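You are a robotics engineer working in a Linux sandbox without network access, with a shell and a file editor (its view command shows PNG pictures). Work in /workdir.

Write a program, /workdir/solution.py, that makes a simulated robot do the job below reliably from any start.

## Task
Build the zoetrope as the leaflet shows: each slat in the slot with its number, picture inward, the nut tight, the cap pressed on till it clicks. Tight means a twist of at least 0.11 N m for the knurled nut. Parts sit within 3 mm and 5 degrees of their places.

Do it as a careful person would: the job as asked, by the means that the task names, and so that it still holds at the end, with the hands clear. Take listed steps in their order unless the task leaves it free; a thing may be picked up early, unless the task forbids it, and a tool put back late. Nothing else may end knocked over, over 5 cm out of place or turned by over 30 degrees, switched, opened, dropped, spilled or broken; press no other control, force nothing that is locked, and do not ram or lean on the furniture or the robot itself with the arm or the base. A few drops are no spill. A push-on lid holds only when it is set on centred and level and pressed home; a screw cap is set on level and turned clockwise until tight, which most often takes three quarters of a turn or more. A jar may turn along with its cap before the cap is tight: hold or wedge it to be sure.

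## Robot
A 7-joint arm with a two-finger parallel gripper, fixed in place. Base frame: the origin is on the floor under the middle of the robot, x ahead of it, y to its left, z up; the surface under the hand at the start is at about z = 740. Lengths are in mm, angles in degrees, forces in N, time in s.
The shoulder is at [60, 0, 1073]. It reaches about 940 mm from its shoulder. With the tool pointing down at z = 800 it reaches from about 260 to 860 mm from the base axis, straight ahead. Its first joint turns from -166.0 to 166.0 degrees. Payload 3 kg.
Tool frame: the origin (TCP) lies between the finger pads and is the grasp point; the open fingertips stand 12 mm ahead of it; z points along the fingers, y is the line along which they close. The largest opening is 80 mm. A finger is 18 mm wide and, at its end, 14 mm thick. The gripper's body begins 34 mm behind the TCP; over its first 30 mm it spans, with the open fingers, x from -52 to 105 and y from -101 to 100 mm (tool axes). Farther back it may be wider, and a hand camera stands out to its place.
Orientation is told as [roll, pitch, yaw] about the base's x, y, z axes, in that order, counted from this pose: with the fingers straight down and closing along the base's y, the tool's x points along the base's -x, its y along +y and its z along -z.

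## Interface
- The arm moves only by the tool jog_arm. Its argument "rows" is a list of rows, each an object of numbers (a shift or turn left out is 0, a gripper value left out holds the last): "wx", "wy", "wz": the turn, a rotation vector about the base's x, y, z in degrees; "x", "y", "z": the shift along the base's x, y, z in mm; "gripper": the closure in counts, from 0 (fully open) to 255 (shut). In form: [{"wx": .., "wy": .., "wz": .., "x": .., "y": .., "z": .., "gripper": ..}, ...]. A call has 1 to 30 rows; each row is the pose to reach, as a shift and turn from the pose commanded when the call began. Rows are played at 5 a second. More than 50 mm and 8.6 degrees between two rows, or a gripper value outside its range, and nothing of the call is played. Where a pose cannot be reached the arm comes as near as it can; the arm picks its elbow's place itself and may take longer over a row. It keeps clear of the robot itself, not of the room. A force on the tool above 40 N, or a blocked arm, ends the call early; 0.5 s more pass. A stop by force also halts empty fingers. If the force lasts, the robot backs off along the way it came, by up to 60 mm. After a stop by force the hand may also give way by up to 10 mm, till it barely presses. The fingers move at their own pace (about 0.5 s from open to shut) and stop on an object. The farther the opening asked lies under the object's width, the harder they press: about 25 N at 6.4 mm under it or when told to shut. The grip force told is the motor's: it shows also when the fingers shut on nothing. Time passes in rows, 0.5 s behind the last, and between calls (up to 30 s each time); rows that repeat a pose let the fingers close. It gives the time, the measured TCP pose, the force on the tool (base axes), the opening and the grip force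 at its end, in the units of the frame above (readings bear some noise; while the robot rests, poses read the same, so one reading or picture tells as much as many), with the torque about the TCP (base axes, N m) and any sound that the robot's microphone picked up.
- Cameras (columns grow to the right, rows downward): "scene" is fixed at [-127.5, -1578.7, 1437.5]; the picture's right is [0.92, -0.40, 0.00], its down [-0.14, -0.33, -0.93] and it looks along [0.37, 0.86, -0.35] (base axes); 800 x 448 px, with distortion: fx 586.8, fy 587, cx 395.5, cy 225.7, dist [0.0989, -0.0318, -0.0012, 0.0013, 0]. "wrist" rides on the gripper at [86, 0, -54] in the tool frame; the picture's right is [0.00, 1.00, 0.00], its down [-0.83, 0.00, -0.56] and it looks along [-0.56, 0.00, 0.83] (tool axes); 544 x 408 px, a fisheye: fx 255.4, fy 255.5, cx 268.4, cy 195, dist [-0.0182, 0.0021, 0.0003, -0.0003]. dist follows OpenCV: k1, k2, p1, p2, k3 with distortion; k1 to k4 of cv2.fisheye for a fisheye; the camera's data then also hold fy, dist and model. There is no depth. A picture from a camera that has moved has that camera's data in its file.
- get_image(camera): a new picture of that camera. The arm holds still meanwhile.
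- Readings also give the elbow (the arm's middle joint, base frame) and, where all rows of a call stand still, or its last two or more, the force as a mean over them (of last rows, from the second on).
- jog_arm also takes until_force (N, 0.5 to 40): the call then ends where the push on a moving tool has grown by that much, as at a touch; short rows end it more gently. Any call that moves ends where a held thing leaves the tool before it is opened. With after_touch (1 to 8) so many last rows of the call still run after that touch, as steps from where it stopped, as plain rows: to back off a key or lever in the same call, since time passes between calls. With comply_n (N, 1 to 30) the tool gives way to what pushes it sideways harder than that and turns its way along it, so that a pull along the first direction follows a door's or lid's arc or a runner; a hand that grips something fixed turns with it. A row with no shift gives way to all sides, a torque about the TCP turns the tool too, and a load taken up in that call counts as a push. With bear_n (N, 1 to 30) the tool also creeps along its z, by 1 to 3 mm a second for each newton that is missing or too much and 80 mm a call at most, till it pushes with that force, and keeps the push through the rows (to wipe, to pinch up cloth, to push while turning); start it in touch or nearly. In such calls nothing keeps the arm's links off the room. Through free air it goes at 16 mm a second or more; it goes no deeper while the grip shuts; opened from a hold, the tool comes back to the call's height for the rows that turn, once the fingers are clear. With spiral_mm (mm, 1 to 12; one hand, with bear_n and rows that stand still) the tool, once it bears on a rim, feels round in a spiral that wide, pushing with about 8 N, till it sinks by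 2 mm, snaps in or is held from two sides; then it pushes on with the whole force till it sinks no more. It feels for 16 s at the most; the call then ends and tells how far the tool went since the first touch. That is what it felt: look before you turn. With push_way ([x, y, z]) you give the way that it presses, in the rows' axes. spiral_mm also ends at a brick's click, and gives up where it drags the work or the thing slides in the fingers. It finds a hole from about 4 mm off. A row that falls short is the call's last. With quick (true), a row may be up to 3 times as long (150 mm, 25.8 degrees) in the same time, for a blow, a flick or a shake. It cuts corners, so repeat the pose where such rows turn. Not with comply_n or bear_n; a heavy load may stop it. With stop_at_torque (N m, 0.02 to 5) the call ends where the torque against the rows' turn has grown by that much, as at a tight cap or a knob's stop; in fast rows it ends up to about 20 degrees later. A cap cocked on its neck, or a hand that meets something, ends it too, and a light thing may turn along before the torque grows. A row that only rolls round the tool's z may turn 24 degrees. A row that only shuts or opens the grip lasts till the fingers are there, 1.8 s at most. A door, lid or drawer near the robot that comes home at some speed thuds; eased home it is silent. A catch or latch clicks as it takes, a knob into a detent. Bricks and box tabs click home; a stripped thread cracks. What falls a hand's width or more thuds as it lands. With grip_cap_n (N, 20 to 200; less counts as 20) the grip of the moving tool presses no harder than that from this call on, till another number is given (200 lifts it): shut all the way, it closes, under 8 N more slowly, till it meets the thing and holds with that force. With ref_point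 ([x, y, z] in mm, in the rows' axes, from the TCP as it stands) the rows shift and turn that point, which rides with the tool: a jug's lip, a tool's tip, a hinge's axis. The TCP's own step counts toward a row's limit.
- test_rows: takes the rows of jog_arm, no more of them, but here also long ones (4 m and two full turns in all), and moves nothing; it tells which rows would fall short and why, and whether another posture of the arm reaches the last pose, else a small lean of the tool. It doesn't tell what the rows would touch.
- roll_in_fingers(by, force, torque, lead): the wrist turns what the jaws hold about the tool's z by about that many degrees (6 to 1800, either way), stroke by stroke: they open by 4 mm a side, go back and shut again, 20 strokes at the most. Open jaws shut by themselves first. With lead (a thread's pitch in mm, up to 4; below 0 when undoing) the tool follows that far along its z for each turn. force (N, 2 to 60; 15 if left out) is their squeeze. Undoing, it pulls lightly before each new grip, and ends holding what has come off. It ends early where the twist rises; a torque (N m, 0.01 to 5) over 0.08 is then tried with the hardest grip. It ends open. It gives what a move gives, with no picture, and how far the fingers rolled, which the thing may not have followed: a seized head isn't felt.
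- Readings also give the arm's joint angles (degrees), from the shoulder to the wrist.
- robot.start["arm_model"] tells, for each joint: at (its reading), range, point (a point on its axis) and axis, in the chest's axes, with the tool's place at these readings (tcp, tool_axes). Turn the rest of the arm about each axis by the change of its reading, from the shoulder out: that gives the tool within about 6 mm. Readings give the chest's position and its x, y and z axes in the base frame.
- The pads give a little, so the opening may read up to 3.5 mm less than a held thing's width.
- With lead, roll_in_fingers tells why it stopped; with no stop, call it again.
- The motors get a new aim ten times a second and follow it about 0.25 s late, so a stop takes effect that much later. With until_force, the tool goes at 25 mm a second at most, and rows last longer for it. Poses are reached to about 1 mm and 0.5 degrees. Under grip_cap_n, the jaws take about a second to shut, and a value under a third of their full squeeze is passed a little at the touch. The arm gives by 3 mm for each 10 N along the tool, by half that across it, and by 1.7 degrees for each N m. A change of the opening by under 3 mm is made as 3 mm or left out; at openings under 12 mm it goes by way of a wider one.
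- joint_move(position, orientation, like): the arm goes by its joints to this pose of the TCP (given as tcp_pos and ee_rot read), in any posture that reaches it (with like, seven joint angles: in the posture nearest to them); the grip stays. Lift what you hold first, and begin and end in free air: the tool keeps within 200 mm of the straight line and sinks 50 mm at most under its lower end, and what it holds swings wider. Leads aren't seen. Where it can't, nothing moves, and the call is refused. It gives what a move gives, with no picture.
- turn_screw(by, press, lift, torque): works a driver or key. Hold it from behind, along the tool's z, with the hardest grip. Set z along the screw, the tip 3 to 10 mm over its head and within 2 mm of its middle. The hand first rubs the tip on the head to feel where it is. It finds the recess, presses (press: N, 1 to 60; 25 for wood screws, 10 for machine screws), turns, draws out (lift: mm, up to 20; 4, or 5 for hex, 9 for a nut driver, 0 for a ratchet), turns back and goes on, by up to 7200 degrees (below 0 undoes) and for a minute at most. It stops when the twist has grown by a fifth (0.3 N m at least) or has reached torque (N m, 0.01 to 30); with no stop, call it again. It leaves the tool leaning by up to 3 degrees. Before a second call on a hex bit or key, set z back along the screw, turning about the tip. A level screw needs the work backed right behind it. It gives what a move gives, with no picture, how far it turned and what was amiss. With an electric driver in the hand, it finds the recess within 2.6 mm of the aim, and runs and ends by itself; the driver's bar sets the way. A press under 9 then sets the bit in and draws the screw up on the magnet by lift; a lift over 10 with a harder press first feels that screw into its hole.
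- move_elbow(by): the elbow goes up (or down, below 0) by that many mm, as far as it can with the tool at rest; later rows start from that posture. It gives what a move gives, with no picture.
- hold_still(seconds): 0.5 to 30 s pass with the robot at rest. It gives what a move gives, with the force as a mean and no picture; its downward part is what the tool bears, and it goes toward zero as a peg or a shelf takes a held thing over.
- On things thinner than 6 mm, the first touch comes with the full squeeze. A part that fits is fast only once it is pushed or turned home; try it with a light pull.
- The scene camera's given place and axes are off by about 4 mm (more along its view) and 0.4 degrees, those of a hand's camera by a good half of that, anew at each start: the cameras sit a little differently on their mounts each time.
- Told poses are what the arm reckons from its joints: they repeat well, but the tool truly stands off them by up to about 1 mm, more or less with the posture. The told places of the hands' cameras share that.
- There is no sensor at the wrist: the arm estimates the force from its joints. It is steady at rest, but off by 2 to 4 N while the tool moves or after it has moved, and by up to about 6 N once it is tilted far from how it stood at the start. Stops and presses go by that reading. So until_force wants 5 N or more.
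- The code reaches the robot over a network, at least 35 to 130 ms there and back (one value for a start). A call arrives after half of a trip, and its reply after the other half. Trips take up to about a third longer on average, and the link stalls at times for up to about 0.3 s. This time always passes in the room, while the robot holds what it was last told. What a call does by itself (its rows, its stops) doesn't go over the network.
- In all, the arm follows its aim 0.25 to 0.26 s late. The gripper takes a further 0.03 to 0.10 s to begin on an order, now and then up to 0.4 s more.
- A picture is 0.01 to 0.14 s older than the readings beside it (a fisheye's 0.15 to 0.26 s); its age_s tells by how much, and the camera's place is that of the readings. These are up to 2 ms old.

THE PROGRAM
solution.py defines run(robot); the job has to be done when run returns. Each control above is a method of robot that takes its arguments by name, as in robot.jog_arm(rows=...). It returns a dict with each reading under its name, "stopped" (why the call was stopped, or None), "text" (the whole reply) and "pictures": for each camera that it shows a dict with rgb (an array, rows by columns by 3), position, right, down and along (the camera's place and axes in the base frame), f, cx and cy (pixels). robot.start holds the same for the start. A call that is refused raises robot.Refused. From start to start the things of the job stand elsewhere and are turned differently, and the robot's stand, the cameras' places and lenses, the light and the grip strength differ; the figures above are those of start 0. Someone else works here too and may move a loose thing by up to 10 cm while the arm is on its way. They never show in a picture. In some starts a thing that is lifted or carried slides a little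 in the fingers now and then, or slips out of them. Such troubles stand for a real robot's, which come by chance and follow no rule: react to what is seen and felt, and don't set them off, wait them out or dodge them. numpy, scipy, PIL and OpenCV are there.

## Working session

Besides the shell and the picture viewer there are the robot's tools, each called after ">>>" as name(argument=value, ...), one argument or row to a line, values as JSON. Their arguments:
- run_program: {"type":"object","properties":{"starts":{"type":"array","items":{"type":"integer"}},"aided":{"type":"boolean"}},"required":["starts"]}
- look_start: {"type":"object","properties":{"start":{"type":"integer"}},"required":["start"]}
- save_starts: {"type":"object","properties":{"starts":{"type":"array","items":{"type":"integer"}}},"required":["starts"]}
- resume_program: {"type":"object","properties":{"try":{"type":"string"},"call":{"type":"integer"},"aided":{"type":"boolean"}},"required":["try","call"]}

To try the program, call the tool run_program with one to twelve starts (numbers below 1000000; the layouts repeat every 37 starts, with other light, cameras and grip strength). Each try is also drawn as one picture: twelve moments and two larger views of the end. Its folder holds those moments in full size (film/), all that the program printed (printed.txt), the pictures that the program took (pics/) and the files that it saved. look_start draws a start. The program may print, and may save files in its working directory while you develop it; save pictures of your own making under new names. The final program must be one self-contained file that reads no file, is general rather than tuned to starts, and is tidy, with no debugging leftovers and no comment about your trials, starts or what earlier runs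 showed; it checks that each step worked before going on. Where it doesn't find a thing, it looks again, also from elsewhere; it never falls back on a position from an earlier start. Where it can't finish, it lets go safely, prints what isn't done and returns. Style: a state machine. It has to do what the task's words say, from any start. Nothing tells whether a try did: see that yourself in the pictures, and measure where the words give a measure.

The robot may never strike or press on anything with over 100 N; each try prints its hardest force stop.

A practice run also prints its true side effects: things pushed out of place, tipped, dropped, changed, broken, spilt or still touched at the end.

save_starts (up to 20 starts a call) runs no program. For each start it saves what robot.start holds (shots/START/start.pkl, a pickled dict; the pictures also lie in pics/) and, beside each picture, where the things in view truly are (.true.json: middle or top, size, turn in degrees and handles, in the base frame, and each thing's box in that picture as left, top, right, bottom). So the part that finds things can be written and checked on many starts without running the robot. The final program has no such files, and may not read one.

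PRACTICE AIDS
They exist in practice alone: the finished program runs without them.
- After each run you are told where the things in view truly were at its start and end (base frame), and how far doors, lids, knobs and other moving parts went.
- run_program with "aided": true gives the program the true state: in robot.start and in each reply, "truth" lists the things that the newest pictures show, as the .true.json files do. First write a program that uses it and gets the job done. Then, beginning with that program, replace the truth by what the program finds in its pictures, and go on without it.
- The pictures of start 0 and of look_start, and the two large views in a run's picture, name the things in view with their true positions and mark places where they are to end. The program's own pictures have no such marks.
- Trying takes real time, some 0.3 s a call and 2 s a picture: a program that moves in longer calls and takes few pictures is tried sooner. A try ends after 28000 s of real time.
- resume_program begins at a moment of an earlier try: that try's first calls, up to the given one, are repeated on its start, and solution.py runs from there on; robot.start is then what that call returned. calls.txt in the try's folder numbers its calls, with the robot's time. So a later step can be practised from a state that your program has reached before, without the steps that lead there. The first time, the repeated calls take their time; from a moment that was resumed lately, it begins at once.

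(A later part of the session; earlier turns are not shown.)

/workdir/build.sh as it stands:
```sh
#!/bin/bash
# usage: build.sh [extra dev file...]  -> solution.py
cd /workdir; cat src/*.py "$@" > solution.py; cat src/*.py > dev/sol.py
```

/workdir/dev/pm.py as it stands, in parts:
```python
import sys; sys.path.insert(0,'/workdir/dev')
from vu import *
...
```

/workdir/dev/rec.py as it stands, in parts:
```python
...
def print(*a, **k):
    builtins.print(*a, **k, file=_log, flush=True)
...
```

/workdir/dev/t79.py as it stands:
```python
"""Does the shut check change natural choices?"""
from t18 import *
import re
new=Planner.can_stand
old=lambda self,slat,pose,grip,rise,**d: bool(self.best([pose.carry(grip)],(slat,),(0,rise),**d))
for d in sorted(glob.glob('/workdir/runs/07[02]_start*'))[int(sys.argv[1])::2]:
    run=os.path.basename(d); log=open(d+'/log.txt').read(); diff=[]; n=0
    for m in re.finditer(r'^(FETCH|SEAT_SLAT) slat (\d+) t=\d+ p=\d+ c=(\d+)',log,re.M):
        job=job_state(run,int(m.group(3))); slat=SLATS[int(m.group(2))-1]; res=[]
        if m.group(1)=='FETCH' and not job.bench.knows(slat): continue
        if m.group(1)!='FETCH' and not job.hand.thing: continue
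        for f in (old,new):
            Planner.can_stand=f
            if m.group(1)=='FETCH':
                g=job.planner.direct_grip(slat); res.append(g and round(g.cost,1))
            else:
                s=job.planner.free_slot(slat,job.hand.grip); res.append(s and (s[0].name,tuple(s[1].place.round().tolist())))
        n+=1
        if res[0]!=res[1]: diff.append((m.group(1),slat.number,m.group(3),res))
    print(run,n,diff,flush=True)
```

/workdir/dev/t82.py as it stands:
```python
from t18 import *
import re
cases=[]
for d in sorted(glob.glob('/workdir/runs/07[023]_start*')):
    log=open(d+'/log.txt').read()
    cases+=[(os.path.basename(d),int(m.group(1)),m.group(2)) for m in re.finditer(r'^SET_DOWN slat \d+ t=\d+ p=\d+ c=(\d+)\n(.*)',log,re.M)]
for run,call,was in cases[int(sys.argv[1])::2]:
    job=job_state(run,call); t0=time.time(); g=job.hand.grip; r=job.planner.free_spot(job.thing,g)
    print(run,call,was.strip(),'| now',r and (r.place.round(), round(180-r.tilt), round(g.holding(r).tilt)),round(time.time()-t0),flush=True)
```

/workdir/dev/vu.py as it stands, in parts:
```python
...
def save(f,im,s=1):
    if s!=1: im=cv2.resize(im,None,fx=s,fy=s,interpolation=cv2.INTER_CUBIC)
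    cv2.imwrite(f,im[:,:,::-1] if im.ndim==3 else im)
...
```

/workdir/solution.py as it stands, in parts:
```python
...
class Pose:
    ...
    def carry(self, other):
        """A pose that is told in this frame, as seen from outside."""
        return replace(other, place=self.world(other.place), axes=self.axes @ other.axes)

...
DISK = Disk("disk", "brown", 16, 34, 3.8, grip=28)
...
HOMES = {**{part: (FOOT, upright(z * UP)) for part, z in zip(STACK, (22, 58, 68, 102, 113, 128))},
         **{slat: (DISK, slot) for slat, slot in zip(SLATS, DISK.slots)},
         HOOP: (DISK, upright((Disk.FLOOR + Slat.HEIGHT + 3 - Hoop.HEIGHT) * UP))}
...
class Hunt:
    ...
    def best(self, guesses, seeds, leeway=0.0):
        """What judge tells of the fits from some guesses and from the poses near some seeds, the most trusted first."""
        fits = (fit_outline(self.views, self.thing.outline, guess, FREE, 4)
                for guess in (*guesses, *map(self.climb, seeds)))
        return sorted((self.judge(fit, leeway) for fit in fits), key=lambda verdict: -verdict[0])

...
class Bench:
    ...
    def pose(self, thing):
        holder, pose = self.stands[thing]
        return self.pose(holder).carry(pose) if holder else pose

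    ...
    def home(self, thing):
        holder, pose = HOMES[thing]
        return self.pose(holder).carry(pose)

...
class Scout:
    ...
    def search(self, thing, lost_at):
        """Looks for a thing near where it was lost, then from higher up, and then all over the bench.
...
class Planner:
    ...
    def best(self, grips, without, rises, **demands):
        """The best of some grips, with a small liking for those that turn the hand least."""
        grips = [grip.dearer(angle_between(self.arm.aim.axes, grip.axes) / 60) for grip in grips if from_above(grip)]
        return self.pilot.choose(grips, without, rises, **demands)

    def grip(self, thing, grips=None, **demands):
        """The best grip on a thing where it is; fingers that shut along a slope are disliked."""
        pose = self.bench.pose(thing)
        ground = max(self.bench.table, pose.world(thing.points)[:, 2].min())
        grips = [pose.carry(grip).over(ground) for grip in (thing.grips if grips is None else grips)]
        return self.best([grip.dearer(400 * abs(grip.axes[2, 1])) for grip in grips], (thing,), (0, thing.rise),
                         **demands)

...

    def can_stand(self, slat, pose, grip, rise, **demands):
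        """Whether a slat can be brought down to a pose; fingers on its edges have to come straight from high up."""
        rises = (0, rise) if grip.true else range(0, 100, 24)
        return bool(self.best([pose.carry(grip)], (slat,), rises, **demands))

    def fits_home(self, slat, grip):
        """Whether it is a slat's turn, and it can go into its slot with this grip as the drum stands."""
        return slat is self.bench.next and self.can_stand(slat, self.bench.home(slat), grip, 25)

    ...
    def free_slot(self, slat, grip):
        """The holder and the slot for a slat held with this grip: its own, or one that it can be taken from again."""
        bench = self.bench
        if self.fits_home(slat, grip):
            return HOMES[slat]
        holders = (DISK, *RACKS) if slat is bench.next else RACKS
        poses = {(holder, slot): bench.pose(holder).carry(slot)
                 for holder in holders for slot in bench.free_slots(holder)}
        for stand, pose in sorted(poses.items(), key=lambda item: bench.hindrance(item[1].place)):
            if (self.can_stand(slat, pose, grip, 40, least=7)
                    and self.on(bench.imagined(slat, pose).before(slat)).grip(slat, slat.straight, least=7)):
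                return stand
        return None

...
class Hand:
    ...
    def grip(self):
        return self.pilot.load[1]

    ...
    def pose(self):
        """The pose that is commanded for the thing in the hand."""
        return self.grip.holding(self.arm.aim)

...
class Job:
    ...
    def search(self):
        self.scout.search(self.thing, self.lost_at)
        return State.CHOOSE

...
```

```bash
cd /workdir; cat > /tmp/e.py <<'EOF'
import sys
sys.path.insert(0,'/workdir/dev'); from ed import *
sub('80_plan', '''    def can_stand(self, slat, pose, grip, rise, **demands):
        """Whether a slat can be brought down to a pose; fingers on its edges have to come straight from high up."""
        rises = (0, rise) if grip.true else range(0, 100, 24)
        return bool(self.best([pose.carry(grip)], (slat,), rises, **demands))
''', '''    def can_stand(self, slat, holder, slot, grip, rise, **demands):
        """Whether a slat can be brought into a slot; held by its edges, it has to come straight down into the drum."""
        rises = range(0, 100, 24) if holder is DISK and not grip.true else (0, rise)
        return bool(self.best([self.bench.pose(holder).carry(slot).carry(grip)], (slat,), rises, **demands))
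''')
sub('80_plan', "self.can_stand(slat, self.bench.home(slat), grip, 25)", "self.can_stand(slat, *HOMES[slat], grip, 25)")
sub('80_plan', "self.can_stand(slat, pose, grip, 40, least=7)", "self.can_stand(slat, *stand, grip, 40, least=7)")
EOF
python /tmp/e.py; ./build.sh; awk 'length>120' solution.py; python -m pyflakes solution.py 2>&1 | head; cd dev; sed -i 's/^old=.*/old=lambda self,slat,h,s,grip,rise,**d: bool(self.best([self.bench.pose(h).carry(s).carry(grip)],(slat,),(0,rise),**d))/' t79.py
export OMP_NUM_THREADS=1; (timeout 100 python t82.py 0 > /tmp/a.txt 2>&1; timeout 60 python t79.py 0 | grep -v '\[\]' >> /tmp/a.txt 2>&1 ) & timeout 100 python t82.py 1 > /tmp/b.txt 2>&1; timeout 60 python t79.py 1 | grep -v '\[\]' >> /tmp/b.txt; wait; cat /tmp/a.txt /tmp/b.txt
```

```text
python3.13: No module named pyflakes
072_start246 776 down at [506. 142. 756.] tool tilt 29 thing tilt 90 | now (array([506., 142., 756.]), 29, 90) 1
072_start247 523 down at [283. 502. 756.] tool tilt 18 thing tilt 90 | now (array([283., 502., 756.]), 18, 90) 0
072_start254 595 down at [367. 444. 755.] tool tilt 18 thing tilt 90 | now (array([367., 444., 755.]), 18, 90) 0
073_start257 659 down at [337. 438. 812.] tool tilt 60 thing tilt 12 | now (array([337., 438., 812.]), 60, 12) 20
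073_start257 759 slow SET_DOWN 904 | now None 48
072_start246 871 down at [506. 142. 756.] tool tilt 29 thing tilt 90 | now (array([506., 142., 756.]), 29, 90) 0
072_start253 412 down at [262. 458. 753.] tool tilt 1 thing tilt 90 | now (array([262., 458., 753.]), 1, 90) 0
072_start255 491 down at [250. 526. 755.] tool tilt 22 thing tilt 90 | now (array([238., 497., 813.]), 56, 12) 23
073_start257 709 down at [343. 458. 771.] tool tilt 65 thing tilt 24 | now (array([343., 458., 771.]), 65, 24) 66
072_start255 31 [('SEAT_SLAT', 7, '541', [('disk', (-88.0, -0.0, 6.0)), None]), ('SEAT_SLAT', 7, '553', [('disk', (-88.0, -0.0, 6.0)), None])]
```

```bash
cd /workdir; ./build.sh; rm -rf src_074; cp -r src src_074; python - <<'EOF'
import ast,re
s=open('solution.py').read(); t=ast.parse(s)
names=[a.asname or a.name for n in t.body if isinstance(n,(ast.Import,ast.ImportFrom)) for a in n.names]
print('unused imports',[n for n in names if len(re.findall(r'\b%s\b'%n,s))<2])
defs=[n.name for n in ast.walk(t) if isinstance(n,(ast.FunctionDef,ast.ClassDef))]
print('maybe unused',[n for n in set(defs) if len(re.findall(r'\b%s\b'%n,s,re.I))<2])
print(len(s.splitlines()), [l for l in s.splitlines() if re.search(r'truth|pickle|open\(|Rec\.|trial|TODO',l)])
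EOF
grep -n "print(" solution.py
```

```text
unused imports []
maybe unused []
2844 []
2614:        print(f"The nut is tight: it takes a twist of {self.hand.wring(0.17):.2f} N m.")
2650:        print("The cap has clicked.")
2783:        print(f"Built: the hoop is {off:.1f} mm from its place, and the slats lean by up to {lean:.1f} degrees.")
2839:        print(f"Stopped, as {self.trouble}. Not done:", ", ".join(left))
```

>>> run_program(
  starts=[1012,1013,1014,1015,1016,1017,1018,1019,1020,1021,1022,1023],
)

```text
start 1012: the program ran to its end; ended at 1042 s after 675 calls; force stops 0; side effects: none; picture: runs/074_start1012/film.png
truly, at the start (base frame, mm): iron foot middle [455.0, 307.0, 809.0], turned 147.0 degrees; wooden column middle [108.0, 658.0, 758.0], turned -151.0 degrees; thrust bearing middle [338.0, 433.0, 745.0], turned -93.0 degrees; slotted drum disk middle [153.0, 381.0, 757.0], turned 128.0 degrees; nylon collar middle [597.0, -101.0, 744.0], turned -133.0 degrees; picture slat middle [669.0, 238.0, 794.0], turned -48.0 degrees; picture slat middle [230.0, 665.0, 794.0], turned -39.0 degrees; picture slat middle [739.0, 162.0, 794.0], turned -48.0 degrees; picture slat middle [310.0, 599.0, 794.0], turned -39.0 degrees; picture slat middle [391.0, 532.0, 794.0], turned -39.0 degrees; picture slat middle [809.0, 85.0, 794.0], turned -48.0 degrees; picture slat middle [190.0, 698.0, 794.0], turned -39.0 degrees; picture slat middle [704.0, 200.0, 794.0], turned -48.0 degrees; picture slat middle [351.0, 565.0, 794.0], turned -39.0 degrees; picture slat middle [774.0, 123.0, 794.0], turned -48.0 degrees; picture slat middle [270.0, 632.0, 794.0], turned -39.0 degrees
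truly, at the end (base frame, mm): iron foot middle [454.0, 307.0, 809.0], turned 145.0 degrees; slotted drum disk middle [454.0, 307.0, 825.0], turned 133.0 degrees; nylon collar middle [454.0, 307.0, 846.0], turned -136.0 degrees; picture slat middle [390.0, 247.0, 862.0], turned 133.0 degrees; picture slat middle [369.0, 288.0, 862.0], turned 103.0 degrees; picture slat middle [370.0, 333.0, 862.0], turned 73.0 degrees; picture slat middle [395.0, 372.0, 862.0], turned 43.0 degrees; picture slat middle [435.0, 393.0, 862.0], turned 12.0 degrees; picture slat middle [480.0, 391.0, 862.0], turned -17.0 degrees; picture slat middle [519.0, 367.0, 862.0], turned -48.0 degrees; picture slat middle [540.0, 326.0, 862.0], turned -77.0 degrees; picture slat middle [539.0, 281.0, 862.0], turned -107.0 degrees; picture slat middle [514.0, 243.0, 862.0], turned -137.0 degrees; picture slat middle [474.0, 221.0, 862.0], turned -167.0 degrees; picture slat middle [428.0, 223.0, 862.0], turned 162.0 degrees; rim hoop middle [455.0, 307.0, 907.0], turned -157.0 degrees
The nut is tight: it takes a twist of 0.34 N m.
The cap has clicked.
Built: the hoop is 0.3 mm from its place, and the slats lean by up to 0.8 degrees.

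start 1013: the program ran to its end; ended at 1193 s after 745 calls; force stops 0; side effects: none; picture: runs/074_start1013/film.png
truly, at the start (base frame, mm): iron foot middle [409.0, 448.0, 809.0], turned 141.0 degrees; wooden column middle [-10.0, 625.0, 758.0], turned 48.0 degrees; thrust bearing middle [353.0, 313.0, 745.0], turned -11.0 degrees; slotted drum disk middle [149.0, 519.0, 757.0], turned -48.0 degrees; nylon collar middle [561.0, 452.0, 744.0], turned -156.0 degrees; picture slat middle [617.0, 302.0, 794.0], turned -44.0 degrees; picture slat middle [198.0, 746.0, 794.0], turned -34.0 degrees; picture slat middle [692.0, 230.0, 794.0], turned -44.0 degrees; picture slat middle [284.0, 688.0, 794.0], turned -34.0 degrees; picture slat middle [370.0, 629.0, 794.0], turned -34.0 degrees; picture slat middle [767.0, 158.0, 794.0], turned -44.0 degrees; picture slat middle [155.0, 776.0, 794.0], turned -34.0 degrees; picture slat middle [654.0, 266.0, 794.0], turned -44.0 degrees; picture slat middle [327.0, 658.0, 794.0], turned -34.0 degrees; picture slat middle [729.0, 194.0, 794.0], turned -44.0 degrees; picture slat middle [241.0, 717.0, 794.0], turned -34.0 degrees
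truly, at the end (base frame, mm): iron foot middle [409.0, 448.0, 809.0], turned 141.0 degrees; slotted drum disk middle [409.0, 449.0, 825.0], turned -47.0 degrees; nylon collar middle [409.0, 449.0, 846.0], turned -113.0 degrees; picture slat middle [473.0, 508.0, 862.0], turned -47.0 degrees; picture slat middle [494.0, 469.0, 862.0], turned -77.0 degrees; picture slat middle [493.0, 423.0, 862.0], turned -107.0 degrees; picture slat middle [429.0, 363.0, 862.0], turned -167.0 degrees; picture slat middle [383.0, 365.0, 862.0], turned 163.0 degrees; picture slat middle [345.0, 389.0, 862.0], turned 133.0 degrees; picture slat middle [323.0, 429.0, 862.0], turned 104.0 degrees; picture slat middle [325.0, 475.0, 862.0], turned 73.0 degrees; picture slat middle [349.0, 514.0, 862.0], turned 43.0 degrees; picture slat middle [389.0, 535.0, 862.0], turned 13.0 degrees; picture slat middle [435.0, 533.0, 862.0], turned -17.0 degrees; rim hoop middle [409.0, 450.0, 907.0], turned -39.0 degrees; knurled nut middle [409.0, 448.0, 859.0], turned -54.0 degrees
The nut is tight: it takes a twist of 0.19 N m.
The cap has clicked.
Built: the hoop is 1.1 mm from its place, and the slats lean by up to 0.8 degrees.

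start 1014: the program ran to its end; ended at 1157 s after 712 calls; force stops 1, the hardest at 40 N; side effects: none; picture: runs/074_start1014/film.png
truly, at the start (base frame, mm): iron foot middle [524.0, -27.0, 809.0], turned 171.0 degrees; wooden column middle [458.0, 508.0, 758.0], turned 15.0 degrees; thrust bearing middle [462.0, 357.0, 745.0], turned 52.0 degrees; slotted drum disk middle [379.0, 183.0, 757.0], turned 79.0 degrees; nylon collar middle [642.0, -170.0, 744.0], turned 136.0 degrees; picture slat middle [570.0, -227.0, 794.0], turned -91.0 degrees; picture slat middle [556.0, 322.0, 794.0], turned -86.0 degrees; picture slat middle [568.0, -331.0, 794.0], turned -91.0 degrees; picture slat middle [563.0, 218.0, 794.0], turned -86.0 degrees; picture slat middle [571.0, 114.0, 794.0], turned -86.0 degrees; picture slat middle [567.0, -435.0, 794.0], turned -91.0 degrees; picture slat middle [552.0, 374.0, 794.0], turned -86.0 degrees; picture slat middle [569.0, -279.0, 794.0], turned -91.0 degrees; picture slat middle [567.0, 166.0, 794.0], turned -86.0 degrees; picture slat middle [568.0, -383.0, 794.0], turned -91.0 degrees; picture slat middle [559.0, 270.0, 794.0], turned -86.0 degrees
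truly, at the end (base frame, mm): iron foot middle [523.0, -27.0, 809.0], turned 168.0 degrees; slotted drum disk middle [523.0, -27.0, 825.0], turned 71.0 degrees; nylon collar middle [523.0, -27.0, 846.0], turned 11.0 degrees; picture slat middle [440.0, 2.0, 862.0], turned 71.0 degrees; picture slat middle [466.0, 39.0, 862.0], turned 40.0 degrees; picture slat middle [507.0, 59.0, 862.0], turned 11.0 degrees; picture slat middle [553.0, 56.0, 862.0], turned -19.0 degrees; picture slat middle [590.0, 30.0, 862.0], turned -49.0 degrees; picture slat middle [610.0, -11.0, 862.0], turned -80.0 degrees; picture slat middle [606.0, -56.0, 862.0], turned -110.0 degrees; picture slat middle [581.0, -94.0, 862.0], turned -140.0 degrees; picture slat middle [539.0, -114.0, 862.0], turned -170.0 degrees; picture slat middle [494.0, -110.0, 862.0], turned 161.0 degrees; picture slat middle [457.0, -85.0, 862.0], turned 131.0 degrees; picture slat middle [437.0, -44.0, 862.0], turned 100.0 degrees; rim hoop middle [524.0, -28.0, 907.0], turned 131.0 degrees
The nut is tight: it takes a twist of 0.39 N m.
The cap has clicked.
Built: the hoop is 1.0 mm from its place, and the slats lean by up to 0.8 degrees.

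start 1015: the program ran to its end; ended at 1728 s after 1115 calls; force stops 0; side effects: none; picture: runs/074_start1015/film.png
truly, at the start (base frame, mm): iron foot middle [375.0, -71.0, 809.0], turned -120.0 degrees; wooden column middle [601.0, 341.0, 758.0], turned -117.0 degrees; thrust bearing middle [425.0, 327.0, 745.0], turned 10.0 degrees; slotted drum disk middle [374.0, 167.0, 757.0], turned 176.0 degrees; nylon collar middle [772.0, -437.0, 744.0], turned 106.0 degrees; picture slat middle [563.0, -315.0, 794.0], turned -91.0 degrees; picture slat middle [596.0, 211.0, 794.0], turned -90.0 degrees; picture slat middle [561.0, -419.0, 794.0], turned -91.0 degrees; picture slat middle [596.0, 107.0, 794.0], turned -90.0 degrees; picture slat middle [596.0, 3.0, 794.0], turned -90.0 degrees; picture slat middle [559.0, -523.0, 794.0], turned -91.0 degrees; picture slat middle [596.0, 263.0, 794.0], turned -90.0 degrees; picture slat middle [562.0, -367.0, 794.0], turned -91.0 degrees; picture slat middle [596.0, 55.0, 794.0], turned -90.0 degrees; picture slat middle [560.0, -471.0, 794.0], turned -91.0 degrees; picture slat middle [596.0, 159.0, 794.0], turned -90.0 degrees
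truly, at the end (base frame, mm): iron foot middle [374.0, -71.0, 809.0], turned -121.0 degrees; slotted drum disk middle [374.0, -70.0, 825.0], turned -47.0 degrees; nylon collar middle [374.0, -71.0, 846.0], turned -30.0 degrees; picture slat middle [438.0, -10.0, 862.0], turned -47.0 degrees; picture slat middle [459.0, -51.0, 862.0], turned -77.0 degrees; picture slat middle [458.0, -96.0, 862.0], turned -107.0 degrees; picture slat middle [434.0, -135.0, 862.0], turned -137.0 degrees; picture slat middle [395.0, -156.0, 862.0], turned -167.0 degrees; picture slat middle [310.0, -131.0, 862.0], turned 133.0 degrees; picture slat middle [288.0, -91.0, 862.0], turned 104.0 degrees; picture slat middle [290.0, -45.0, 862.0], turned 73.0 degrees; picture slat middle [314.0, -7.0, 862.0], turned 43.0 degrees; picture slat middle [353.0, 15.0, 862.0], turned 13.0 degrees; picture slat middle [399.0, 14.0, 862.0], turned -17.0 degrees; rim hoop middle [373.0, -71.0, 907.0], turned -126.0 degrees; knurled nut middle [374.0, -71.0, 859.0], turned 61.0 degrees
The nut is tight: it takes a twist of 0.28 N m.
The cap has clicked.
Built: the hoop is 1.3 mm from its place, and the slats lean by up to 1.0 degrees.

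start 1016: the program ran to its end; ended at 1132 s after 709 calls; force stops 1, the hardest at 40 N; side effects: none; picture: runs/074_start1016/film.png
truly, at the start (base frame, mm): iron foot middle [477.0, -155.0, 809.0], turned -97.0 degrees; wooden column middle [592.0, 331.0, 758.0], turned -25.0 degrees; thrust bearing middle [290.0, 334.0, 745.0], turned -180.0 degrees; slotted drum disk middle [384.0, 96.0, 757.0], turned -89.0 degrees; picture slat middle [563.0, -342.0, 794.0], turned -89.0 degrees; picture slat middle [552.0, 188.0, 794.0], turned -80.0 degrees; picture slat middle [565.0, -446.0, 794.0], turned -89.0 degrees; picture slat middle [569.0, 86.0, 794.0], turned -80.0 degrees; picture slat middle [587.0, -17.0, 794.0], turned -80.0 degrees; picture slat middle [566.0, -550.0, 794.0], turned -89.0 degrees; picture slat middle [543.0, 239.0, 794.0], turned -80.0 degrees; picture slat middle [564.0, -394.0, 794.0], turned -89.0 degrees; picture slat middle [578.0, 34.0, 794.0], turned -80.0 degrees; picture slat middle [565.0, -498.0, 794.0], turned -89.0 degrees; picture slat middle [561.0, 137.0, 794.0], turned -80.0 degrees; picture slat middle [562.0, -290.0, 794.0], turned -89.0 degrees
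truly, at the end (base frame, mm): iron foot middle [477.0, -155.0, 809.0], turned -97.0 degrees; slotted drum disk middle [477.0, -155.0, 825.0], turned -91.0 degrees; nylon collar middle [477.0, -155.0, 846.0], turned 31.0 degrees; picture slat middle [564.0, -155.0, 862.0], turned -91.0 degrees; picture slat middle [552.0, -200.0, 862.0], turned -121.0 degrees; picture slat middle [520.0, -232.0, 862.0], turned -151.0 degrees; picture slat middle [475.0, -242.0, 862.0], turned 179.0 degrees; picture slat middle [400.0, -198.0, 862.0], turned 119.0 degrees; picture slat middle [388.0, -153.0, 862.0], turned 89.0 degrees; picture slat middle [401.0, -110.0, 862.0], turned 60.0 degrees; picture slat middle [433.0, -78.0, 862.0], turned 29.0 degrees; picture slat middle [478.0, -67.0, 862.0], turned -1.0 degrees; picture slat middle [521.0, -79.0, 862.0], turned -31.0 degrees; picture slat middle [553.0, -111.0, 862.0], turned -61.0 degrees; rim hoop middle [476.0, -155.0, 907.0], turned -19.0 degrees; knurled nut middle [477.0, -155.0, 859.0], turned -6.0 degrees
The nut is tight: it takes a twist of 0.24 N m.
The cap has clicked.
Built: the hoop is 1.2 mm from its place, and the slats lean by up to 1.2 degrees.

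start 1017: the program ran to its end; ended at 990 s after 613 calls; force stops 0; side effects: none; picture: runs/074_start1017/film.png
truly, at the start (base frame, mm): iron foot middle [406.0, 477.0, 809.0], turned -58.0 degrees; wooden column middle [-37.0, 676.0, 758.0], turned 179.0 degrees; thrust bearing middle [272.0, 767.0, 745.0], turned -1.0 degrees; slotted drum disk middle [109.0, 568.0, 757.0], turned 54.0 degrees; nylon collar middle [656.0, -6.0, 744.0], turned -130.0 degrees; picture slat middle [614.0, 346.0, 794.0], turned -37.0 degrees; picture slat middle [173.0, 750.0, 794.0], turned -48.0 degrees; picture slat middle [697.0, 283.0, 794.0], turned -37.0 degrees; picture slat middle [243.0, 673.0, 794.0], turned -48.0 degrees; picture slat middle [312.0, 595.0, 794.0], turned -48.0 degrees; picture slat middle [780.0, 220.0, 794.0], turned -37.0 degrees; picture slat middle [139.0, 789.0, 794.0], turned -48.0 degrees; picture slat middle [656.0, 315.0, 794.0], turned -37.0 degrees; picture slat middle [277.0, 634.0, 794.0], turned -48.0 degrees; picture slat middle [739.0, 252.0, 794.0], turned -37.0 degrees; picture slat middle [208.0, 712.0, 794.0], turned -48.0 degrees
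truly, at the end (base frame, mm): iron foot middle [406.0, 477.0, 809.0], turned -58.0 degrees; wooden column middle [406.0, 477.0, 780.0], turned -60.0 degrees; slotted drum disk middle [406.0, 477.0, 825.0], turned 1.0 degrees; nylon collar middle [406.0, 477.0, 846.0], turned -85.0 degrees; picture slat middle [404.0, 565.0, 862.0], turned 1.0 degrees; picture slat middle [449.0, 554.0, 862.0], turned -29.0 degrees; picture slat middle [482.0, 523.0, 862.0], turned -59.0 degrees; picture slat middle [495.0, 479.0, 862.0], turned -89.0 degrees; picture slat middle [484.0, 435.0, 862.0], turned -119.0 degrees; picture slat middle [453.0, 402.0, 862.0], turned -149.0 degrees; picture slat middle [409.0, 389.0, 862.0], turned -179.0 degrees; picture slat middle [364.0, 400.0, 862.0], turned 151.0 degrees; picture slat middle [332.0, 431.0, 862.0], turned 121.0 degrees; picture slat middle [319.0, 475.0, 862.0], turned 91.0 degrees; picture slat middle [329.0, 519.0, 862.0], turned 61.0 degrees; picture slat middle [361.0, 552.0, 862.0], turned 31.0 degrees
The nut is tight: it takes a twist of 0.18 N m.
The cap has clicked.
Built: the hoop is 0.6 mm from its place, and the slats lean by up to 1.0 degrees.

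start 1018: the program ran to its end; ended at 1234 s after 784 calls; force stops 0; side effects: none; picture: runs/074_start1018/film.png
truly, at the start (base frame, mm): iron foot middle [392.0, 350.0, 809.0], turned -91.0 degrees; wooden column middle [107.0, 775.0, 758.0], turned -149.0 degrees; slotted drum disk middle [205.0, 564.0, 757.0], turned 78.0 degrees; nylon collar middle [714.0, 10.0, 744.0], turned 81.0 degrees; picture slat middle [601.0, 380.0, 794.0], turned -50.0 degrees; picture slat middle [237.0, 805.0, 794.0], turned -39.0 degrees; picture slat middle [668.0, 301.0, 794.0], turned -50.0 degrees; picture slat middle [317.0, 739.0, 794.0], turned -39.0 degrees; picture slat middle [397.0, 673.0, 794.0], turned -39.0 degrees; picture slat middle [735.0, 221.0, 794.0], turned -50.0 degrees; picture slat middle [196.0, 838.0, 794.0], turned -39.0 degrees; picture slat middle [634.0, 340.0, 794.0], turned -50.0 degrees; picture slat middle [357.0, 706.0, 794.0], turned -39.0 degrees; picture slat middle [701.0, 261.0, 794.0], turned -50.0 degrees; picture slat middle [277.0, 772.0, 794.0], turned -39.0 degrees; picture slat middle [567.0, 420.0, 794.0], turned -50.0 degrees
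truly, at the end (base frame, mm): iron foot middle [392.0, 350.0, 809.0], turned -94.0 degrees; slotted drum disk middle [392.0, 350.0, 825.0], turned 86.0 degrees; nylon collar middle [392.0, 350.0, 846.0], turned -12.0 degrees; picture slat middle [304.0, 356.0, 862.0], turned 86.0 degrees; picture slat middle [320.0, 399.0, 862.0], turned 56.0 degrees; picture slat middle [354.0, 429.0, 862.0], turned 26.0 degrees; picture slat middle [398.0, 437.0, 862.0], turned -4.0 degrees; picture slat middle [441.0, 423.0, 862.0], turned -34.0 degrees; picture slat middle [471.0, 388.0, 862.0], turned -64.0 degrees; picture slat middle [480.0, 343.0, 862.0], turned -94.0 degrees; picture slat middle [465.0, 300.0, 862.0], turned -124.0 degrees; picture slat middle [386.0, 262.0, 862.0], turned 175.0 degrees; picture slat middle [343.0, 277.0, 862.0], turned 146.0 degrees; picture slat middle [312.0, 312.0, 862.0], turned 116.0 degrees; rim hoop middle [393.0, 349.0, 907.0], turned 105.0 degrees; knurled nut middle [392.0, 350.0, 859.0], turned -153.0 degrees
The nut is tight: it takes a twist of 0.37 N m.
The cap has clicked.
Built: the hoop is 0.8 mm from its place, and the slats lean by up to 0.5 degrees.

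start 1019: the program ran to its end; ended at 1117 s after 706 calls; force stops 0; side effects: none; picture: runs/074_start1019/film.png
truly, at the start (base frame, mm): iron foot middle [414.0, 378.0, 809.0], turned 142.0 degrees; wooden column middle [105.0, 702.0, 758.0], turned 101.0 degrees; thrust bearing middle [283.0, 426.0, 745.0], turned 90.0 degrees; slotted drum disk middle [202.0, 568.0, 757.0], turned -41.0 degrees; nylon collar middle [656.0, 136.0, 744.0], turned 153.0 degrees; picture slat middle [627.0, 405.0, 794.0], turned -54.0 degrees; picture slat middle [325.0, 711.0, 794.0], turned -53.0 degrees; picture slat middle [689.0, 321.0, 794.0], turned -54.0 degrees; picture slat middle [389.0, 628.0, 794.0], turned -53.0 degrees; picture slat middle [452.0, 546.0, 794.0], turned -53.0 degrees; picture slat middle [750.0, 237.0, 794.0], turned -54.0 degrees; picture slat middle [294.0, 752.0, 794.0], turned -53.0 degrees; picture slat middle [658.0, 363.0, 794.0], turned -54.0 degrees; picture slat middle [420.0, 587.0, 794.0], turned -53.0 degrees; picture slat middle [719.0, 279.0, 794.0], turned -54.0 degrees; picture slat middle [357.0, 669.0, 794.0], turned -53.0 degrees
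truly, at the end (base frame, mm): iron foot middle [413.0, 378.0, 809.0], turned 140.0 degrees; slotted drum disk middle [413.0, 378.0, 825.0], turned -107.0 degrees; nylon collar middle [413.0, 378.0, 846.0], turned -135.0 degrees; picture slat middle [497.0, 352.0, 862.0], turned -107.0 degrees; picture slat middle [473.0, 314.0, 862.0], turned -137.0 degrees; picture slat middle [433.0, 292.0, 862.0], turned -167.0 degrees; picture slat middle [388.0, 294.0, 862.0], turned 163.0 degrees; picture slat middle [349.0, 318.0, 862.0], turned 133.0 degrees; picture slat middle [327.0, 359.0, 862.0], turned 103.0 degrees; picture slat middle [329.0, 403.0, 862.0], turned 73.0 degrees; picture slat middle [353.0, 443.0, 862.0], turned 43.0 degrees; picture slat middle [394.0, 463.0, 862.0], turned 13.0 degrees; picture slat middle [439.0, 462.0, 862.0], turned -17.0 degrees; picture slat middle [478.0, 438.0, 862.0], turned -47.0 degrees; picture slat middle [499.0, 398.0, 862.0], turned -77.0 degrees; rim hoop middle [413.0, 378.0, 907.0], turned 60.0 degrees
The nut is tight: it takes a twist of 0.36 N m.
The cap has clicked.
Built: the hoop is 0.9 mm from its place, and the slats lean by up to 0.8 degrees.

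start 1020: the program ran to its end; ended at 1062 s after 693 calls; force stops 0; side effects: none; picture: runs/074_start1020/film.png
truly, at the start (base frame, mm): iron foot middle [268.0, -390.0, 809.0], turned -129.0 degrees; wooden column middle [497.0, 29.0, 758.0], turned 10.0 degrees; thrust bearing middle [538.0, -61.0, 745.0], turned -61.0 degrees; slotted drum disk middle [429.0, -206.0, 757.0], turned 43.0 degrees; nylon collar middle [287.0, -541.0, 744.0], turned 130.0 degrees; picture slat middle [134.0, -627.0, 794.0], turned -136.0 degrees; picture slat middle [643.0, -220.0, 794.0], turned -135.0 degrees; picture slat middle [59.0, -700.0, 794.0], turned -136.0 degrees; picture slat middle [569.0, -293.0, 794.0], turned -135.0 degrees; picture slat middle [495.0, -366.0, 794.0], turned -135.0 degrees; picture slat middle [-15.0, -772.0, 794.0], turned -136.0 degrees; picture slat middle [680.0, -183.0, 794.0], turned -135.0 degrees; picture slat middle [97.0, -663.0, 794.0], turned -136.0 degrees; picture slat middle [532.0, -330.0, 794.0], turned -135.0 degrees; picture slat middle [22.0, -736.0, 794.0], turned -136.0 degrees; picture slat middle [606.0, -257.0, 794.0], turned -135.0 degrees
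truly, at the end (base frame, mm): iron foot middle [267.0, -391.0, 809.0], turned -129.0 degrees; slotted drum disk middle [267.0, -391.0, 825.0], turned 44.0 degrees; nylon collar middle [267.0, -391.0, 846.0], turned 159.0 degrees; picture slat middle [206.0, -328.0, 862.0], turned 44.0 degrees; picture slat middle [246.0, -305.0, 862.0], turned 14.0 degrees; picture slat middle [292.0, -306.0, 862.0], turned -16.0 degrees; picture slat middle [331.0, -330.0, 862.0], turned -46.0 degrees; picture slat middle [352.0, -370.0, 862.0], turned -76.0 degrees; picture slat middle [351.0, -415.0, 862.0], turned -106.0 degrees; picture slat middle [328.0, -454.0, 862.0], turned -136.0 degrees; picture slat middle [288.0, -476.0, 862.0], turned -166.0 degrees; picture slat middle [242.0, -475.0, 862.0], turned 164.0 degrees; picture slat middle [203.0, -452.0, 862.0], turned 134.0 degrees; picture slat middle [181.0, -412.0, 862.0], turned 104.0 degrees; picture slat middle [183.0, -367.0, 862.0], turned 73.0 degrees; rim hoop middle [266.0, -390.0, 907.0], turned 120.0 degrees
The nut is tight: it takes a twist of 0.24 N m.
The cap has clicked.
Built: the hoop is 1.4 mm from its place, and the slats lean by up to 0.8 degrees.

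start 1021: the program ran to its end; ended at 1137 s after 711 calls; force stops 0; side effects: none; picture: runs/074_start1021/film.png
truly, at the start (base frame, mm): iron foot middle [364.0, 430.0, 809.0], turned -61.0 degrees; wooden column middle [-20.0, 698.0, 758.0], turned 13.0 degrees; slotted drum disk middle [142.0, 537.0, 757.0], turned -40.0 degrees; nylon collar middle [611.0, 51.0, 744.0], turned -138.0 degrees; picture slat middle [571.0, 371.0, 794.0], turned -50.0 degrees; picture slat middle [210.0, 758.0, 794.0], turned -47.0 degrees; picture slat middle [638.0, 292.0, 794.0], turned -50.0 degrees; picture slat middle [280.0, 682.0, 794.0], turned -47.0 degrees; picture slat middle [351.0, 605.0, 794.0], turned -47.0 degrees; picture slat middle [706.0, 212.0, 794.0], turned -50.0 degrees; picture slat middle [174.0, 797.0, 794.0], turned -47.0 degrees; picture slat middle [605.0, 331.0, 794.0], turned -50.0 degrees; picture slat middle [316.0, 644.0, 794.0], turned -47.0 degrees; picture slat middle [672.0, 252.0, 794.0], turned -50.0 degrees; picture slat middle [245.0, 720.0, 794.0], turned -47.0 degrees; picture slat middle [538.0, 411.0, 794.0], turned -50.0 degrees
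truly, at the end (base frame, mm): iron foot middle [364.0, 429.0, 809.0], turned -62.0 degrees; slotted drum disk middle [364.0, 429.0, 825.0], turned -44.0 degrees; nylon collar middle [364.0, 429.0, 846.0], turned -138.0 degrees; picture slat middle [424.0, 491.0, 862.0], turned -44.0 degrees; picture slat middle [448.0, 453.0, 862.0], turned -74.0 degrees; picture slat middle [449.0, 407.0, 862.0], turned -105.0 degrees; picture slat middle [427.0, 368.0, 862.0], turned -134.0 degrees; picture slat middle [387.0, 345.0, 862.0], turned -164.0 degrees; picture slat middle [342.0, 344.0, 862.0], turned 166.0 degrees; picture slat middle [302.0, 366.0, 862.0], turned 136.0 degrees; picture slat middle [279.0, 405.0, 862.0], turned 106.0 degrees; picture slat middle [279.0, 451.0, 862.0], turned 75.0 degrees; picture slat middle [301.0, 490.0, 862.0], turned 46.0 degrees; picture slat middle [340.0, 514.0, 862.0], turned 16.0 degrees; picture slat middle [386.0, 514.0, 862.0], turned -14.0 degrees; rim hoop middle [363.0, 429.0, 907.0], turned 6.0 degrees
The nut is tight: it takes a twist of 0.39 N m.
The cap has clicked.
Built: the hoop is 0.8 mm from its place, and the slats lean by up to 1.8 degrees.

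start 1022: the program ran to its end; ended at 1131 s after 738 calls; force stops 0; side effects: none; picture: runs/074_start1022/film.png
truly, at the start (base frame, mm): iron foot middle [493.0, -27.0, 809.0], turned -172.0 degrees; wooden column middle [558.0, 406.0, 758.0], turned -156.0 degrees; thrust bearing middle [498.0, 507.0, 745.0], turned 20.0 degrees; slotted drum disk middle [436.0, 214.0, 757.0], turned -93.0 degrees; nylon collar middle [324.0, -272.0, 744.0], turned 73.0 degrees; picture slat middle [650.0, -225.0, 794.0], turned -89.0 degrees; picture slat middle [656.0, 365.0, 794.0], turned -88.0 degrees; picture slat middle [652.0, -329.0, 794.0], turned -89.0 degrees; picture slat middle [659.0, 261.0, 794.0], turned -88.0 degrees; picture slat middle [662.0, 157.0, 794.0], turned -88.0 degrees; picture slat middle [655.0, -433.0, 794.0], turned -89.0 degrees; picture slat middle [654.0, 417.0, 794.0], turned -88.0 degrees; picture slat middle [651.0, -277.0, 794.0], turned -89.0 degrees; picture slat middle [660.0, 209.0, 794.0], turned -88.0 degrees; picture slat middle [653.0, -381.0, 794.0], turned -89.0 degrees; picture slat middle [657.0, 313.0, 794.0], turned -88.0 degrees
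truly, at the end (base frame, mm): iron foot middle [493.0, -26.0, 809.0], turned -175.0 degrees; slotted drum disk middle [493.0, -26.0, 825.0], turned -91.0 degrees; nylon collar middle [493.0, -26.0, 846.0], turned 72.0 degrees; picture slat middle [580.0, -27.0, 862.0], turned -91.0 degrees; picture slat middle [568.0, -71.0, 862.0], turned -121.0 degrees; picture slat middle [535.0, -103.0, 862.0], turned -151.0 degrees; picture slat middle [491.0, -114.0, 862.0], turned 179.0 degrees; picture slat middle [447.0, -101.0, 862.0], turned 149.0 degrees; picture slat middle [416.0, -68.0, 862.0], turned 118.0 degrees; picture slat middle [405.0, -24.0, 862.0], turned 89.0 degrees; picture slat middle [417.0, 20.0, 862.0], turned 59.0 degrees; picture slat middle [450.0, 51.0, 862.0], turned 28.0 degrees; picture slat middle [495.0, 62.0, 862.0], turned -1.0 degrees; picture slat middle [538.0, 50.0, 862.0], turned -32.0 degrees; picture slat middle [570.0, 17.0, 862.0], turned -61.0 degrees; rim hoop middle [492.0, -25.0, 907.0], turned 71.0 degrees
The nut is tight: it takes a twist of 0.38 N m.
The cap has clicked.
Built: the hoop is 1.4 mm from its place, and the slats lean by up to 0.8 degrees.

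start 1023: the program ran to its end; ended at 1262 s after 810 calls; force stops 0; side effects: none; picture: runs/074_start1023/film.png
truly, at the start (base frame, mm): iron foot middle [644.0, -103.0, 809.0], turned 83.0 degrees; wooden column middle [869.0, 351.0, 758.0], turned 1.0 degrees; thrust bearing middle [608.0, 298.0, 745.0], turned 89.0 degrees; slotted drum disk middle [544.0, 139.0, 757.0], turned 7.0 degrees; nylon collar middle [621.0, -550.0, 744.0], turned -57.0 degrees; picture slat middle [739.0, -276.0, 794.0], turned -89.0 degrees; picture slat middle [723.0, 227.0, 794.0], turned -86.0 degrees; picture slat middle [740.0, -380.0, 794.0], turned -89.0 degrees; picture slat middle [729.0, 123.0, 794.0], turned -86.0 degrees; picture slat middle [736.0, 19.0, 794.0], turned -86.0 degrees; picture slat middle [741.0, -484.0, 794.0], turned -89.0 degrees; picture slat middle [720.0, 279.0, 794.0], turned -86.0 degrees; picture slat middle [740.0, -328.0, 794.0], turned -89.0 degrees; picture slat middle [733.0, 71.0, 794.0], turned -86.0 degrees; picture slat middle [741.0, -432.0, 794.0], turned -89.0 degrees; picture slat middle [726.0, 175.0, 794.0], turned -86.0 degrees
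truly, at the end (base frame, mm): iron foot middle [644.0, -103.0, 809.0], turned 82.0 degrees; wooden column middle [644.0, -104.0, 780.0], turned -165.0 degrees; slotted drum disk middle [644.0, -103.0, 825.0], turned -47.0 degrees; nylon collar middle [644.0, -103.0, 846.0], turned 2.0 degrees; picture slat middle [708.0, -43.0, 862.0], turned -47.0 degrees; picture slat middle [730.0, -83.0, 862.0], turned -77.0 degrees; picture slat middle [728.0, -128.0, 862.0], turned -107.0 degrees; picture slat middle [704.0, -167.0, 862.0], turned -137.0 degrees; picture slat middle [664.0, -189.0, 862.0], turned -167.0 degrees; picture slat middle [580.0, -163.0, 862.0], turned 133.0 degrees; picture slat middle [558.0, -123.0, 862.0], turned 103.0 degrees; picture slat middle [560.0, -78.0, 862.0], turned 73.0 degrees; picture slat middle [584.0, -39.0, 862.0], turned 43.0 degrees; picture slat middle [624.0, -18.0, 862.0], turned 13.0 degrees; picture slat middle [669.0, -19.0, 862.0], turned -17.0 degrees; rim hoop middle [644.0, -103.0, 907.0], turned 39.0 degrees
The nut is tight: it takes a twist of 0.36 N m.
The cap has clicked.
Built: the hoop is 0.9 mm from its place, and the slats lean by up to 0.5 degrees.
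```

```bash
cd /workdir; python - <<'EOF'
import glob,numpy as np,cv2
from PIL import Image
for k,rng in enumerate((range(1012,1018),range(1018,1024))):
    ims=[]
    for s in rng:
        fs=sorted(glob.glob(f'runs/074_start{s}/pics/*_wrist.png'),key=lambda f:int(f.split('/')[-1].split('_')[0]))
        print(s,len(fs),fs[-2:],sorted(glob.glob(f'runs/074_start{s}/film/*'))[-2:])
        for f in fs[-2:]:
            im=np.array(Image.open(f).convert('RGB'))[40:360,112:432]
            im=cv2.resize(im,None,fx=1.5,fy=1.5,interpolation=cv2.INTER_CUBIC); cv2.putText(im,str(s),(5,25),0,.9,(255,255,0),2); ims.append(im)
    Image.fromarray(np.vstack([np.hstack(ims[i:i+4]) for i in (0,4,8)])).save(f'/tmp/end{k}.png')
EOF
```

```text
1012 90 ['runs/074_start1012/pics/723_wrist.png', 'runs/074_start1012/pics/726_wrist.png'] ['runs/074_start1012/film/10_900s.png', 'runs/074_start1012/film/11_1042s.png']
1013 101 ['runs/074_start1013/pics/796_wrist.png', 'runs/074_start1013/pics/800_wrist.png'] ['runs/074_start1013/film/10_1074s.png', 'runs/074_start1013/film/11_1193s.png']
1014 92 ['runs/074_start1014/pics/762_wrist.png', 'runs/074_start1014/pics/765_wrist.png'] ['runs/074_start1014/film/10_1002s.png', 'runs/074_start1014/film/11_1157s.png']
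1015 146 ['runs/074_start1015/pics/1174_wrist.png', 'runs/074_start1015/pics/1177_wrist.png'] ['runs/074_start1015/film/10_1471s.png', 'runs/074_start1015/film/11_1728s.png']
1016 99 ['runs/074_start1016/pics/758_wrist.png', 'runs/074_start1016/pics/761_wrist.png'] ['runs/074_start1016/film/10_1011s.png', 'runs/074_start1016/film/11_1132s.png']
1017 85 ['runs/074_start1017/pics/660_wrist.png', 'runs/074_start1017/pics/663_wrist.png'] ['runs/074_start1017/film/10_903s.png', 'runs/074_start1017/film/11_990s.png']
1018 103 ['runs/074_start1018/pics/839_wrist.png', 'runs/074_start1018/pics/842_wrist.png'] ['runs/074_start1018/film/10_1102s.png', 'runs/074_start1018/film/11_1234s.png']
1019 92 ['runs/074_start1019/pics/756_wrist.png', 'runs/074_start1019/pics/759_wrist.png'] ['runs/074_start1019/film/10_991s.png', 'runs/074_start1019/film/11_1117s.png']
1020 88 ['runs/074_start1020/pics/742_wrist.png', 'runs/074_start1020/pics/745_wrist.png'] ['runs/074_start1020/film/10_951s.png', 'runs/074_start1020/film/11_1062s.png']
1021 96 ['runs/074_start1021/pics/760_wrist.png', 'runs/074_start1021/pics/763_wrist.png'] ['runs/074_start1021/film/10_976s.png', 'runs/074_start1021/film/11_1137s.png']
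1022 100 ['runs/074_start1022/pics/788_wrist.png', 'runs/074_start1022/pics/791_wrist.png'] ['runs/074_start1022/film/10_1003s.png', 'runs/074_start1022/film/11_1131s.png']
1023 108 ['runs/074_start1023/pics/864_wrist.png', 'runs/074_start1023/pics/868_wrist.png'] ['runs/074_start1023/film/10_1136s.png', 'runs/074_start1023/film/11_1262s.png']
```

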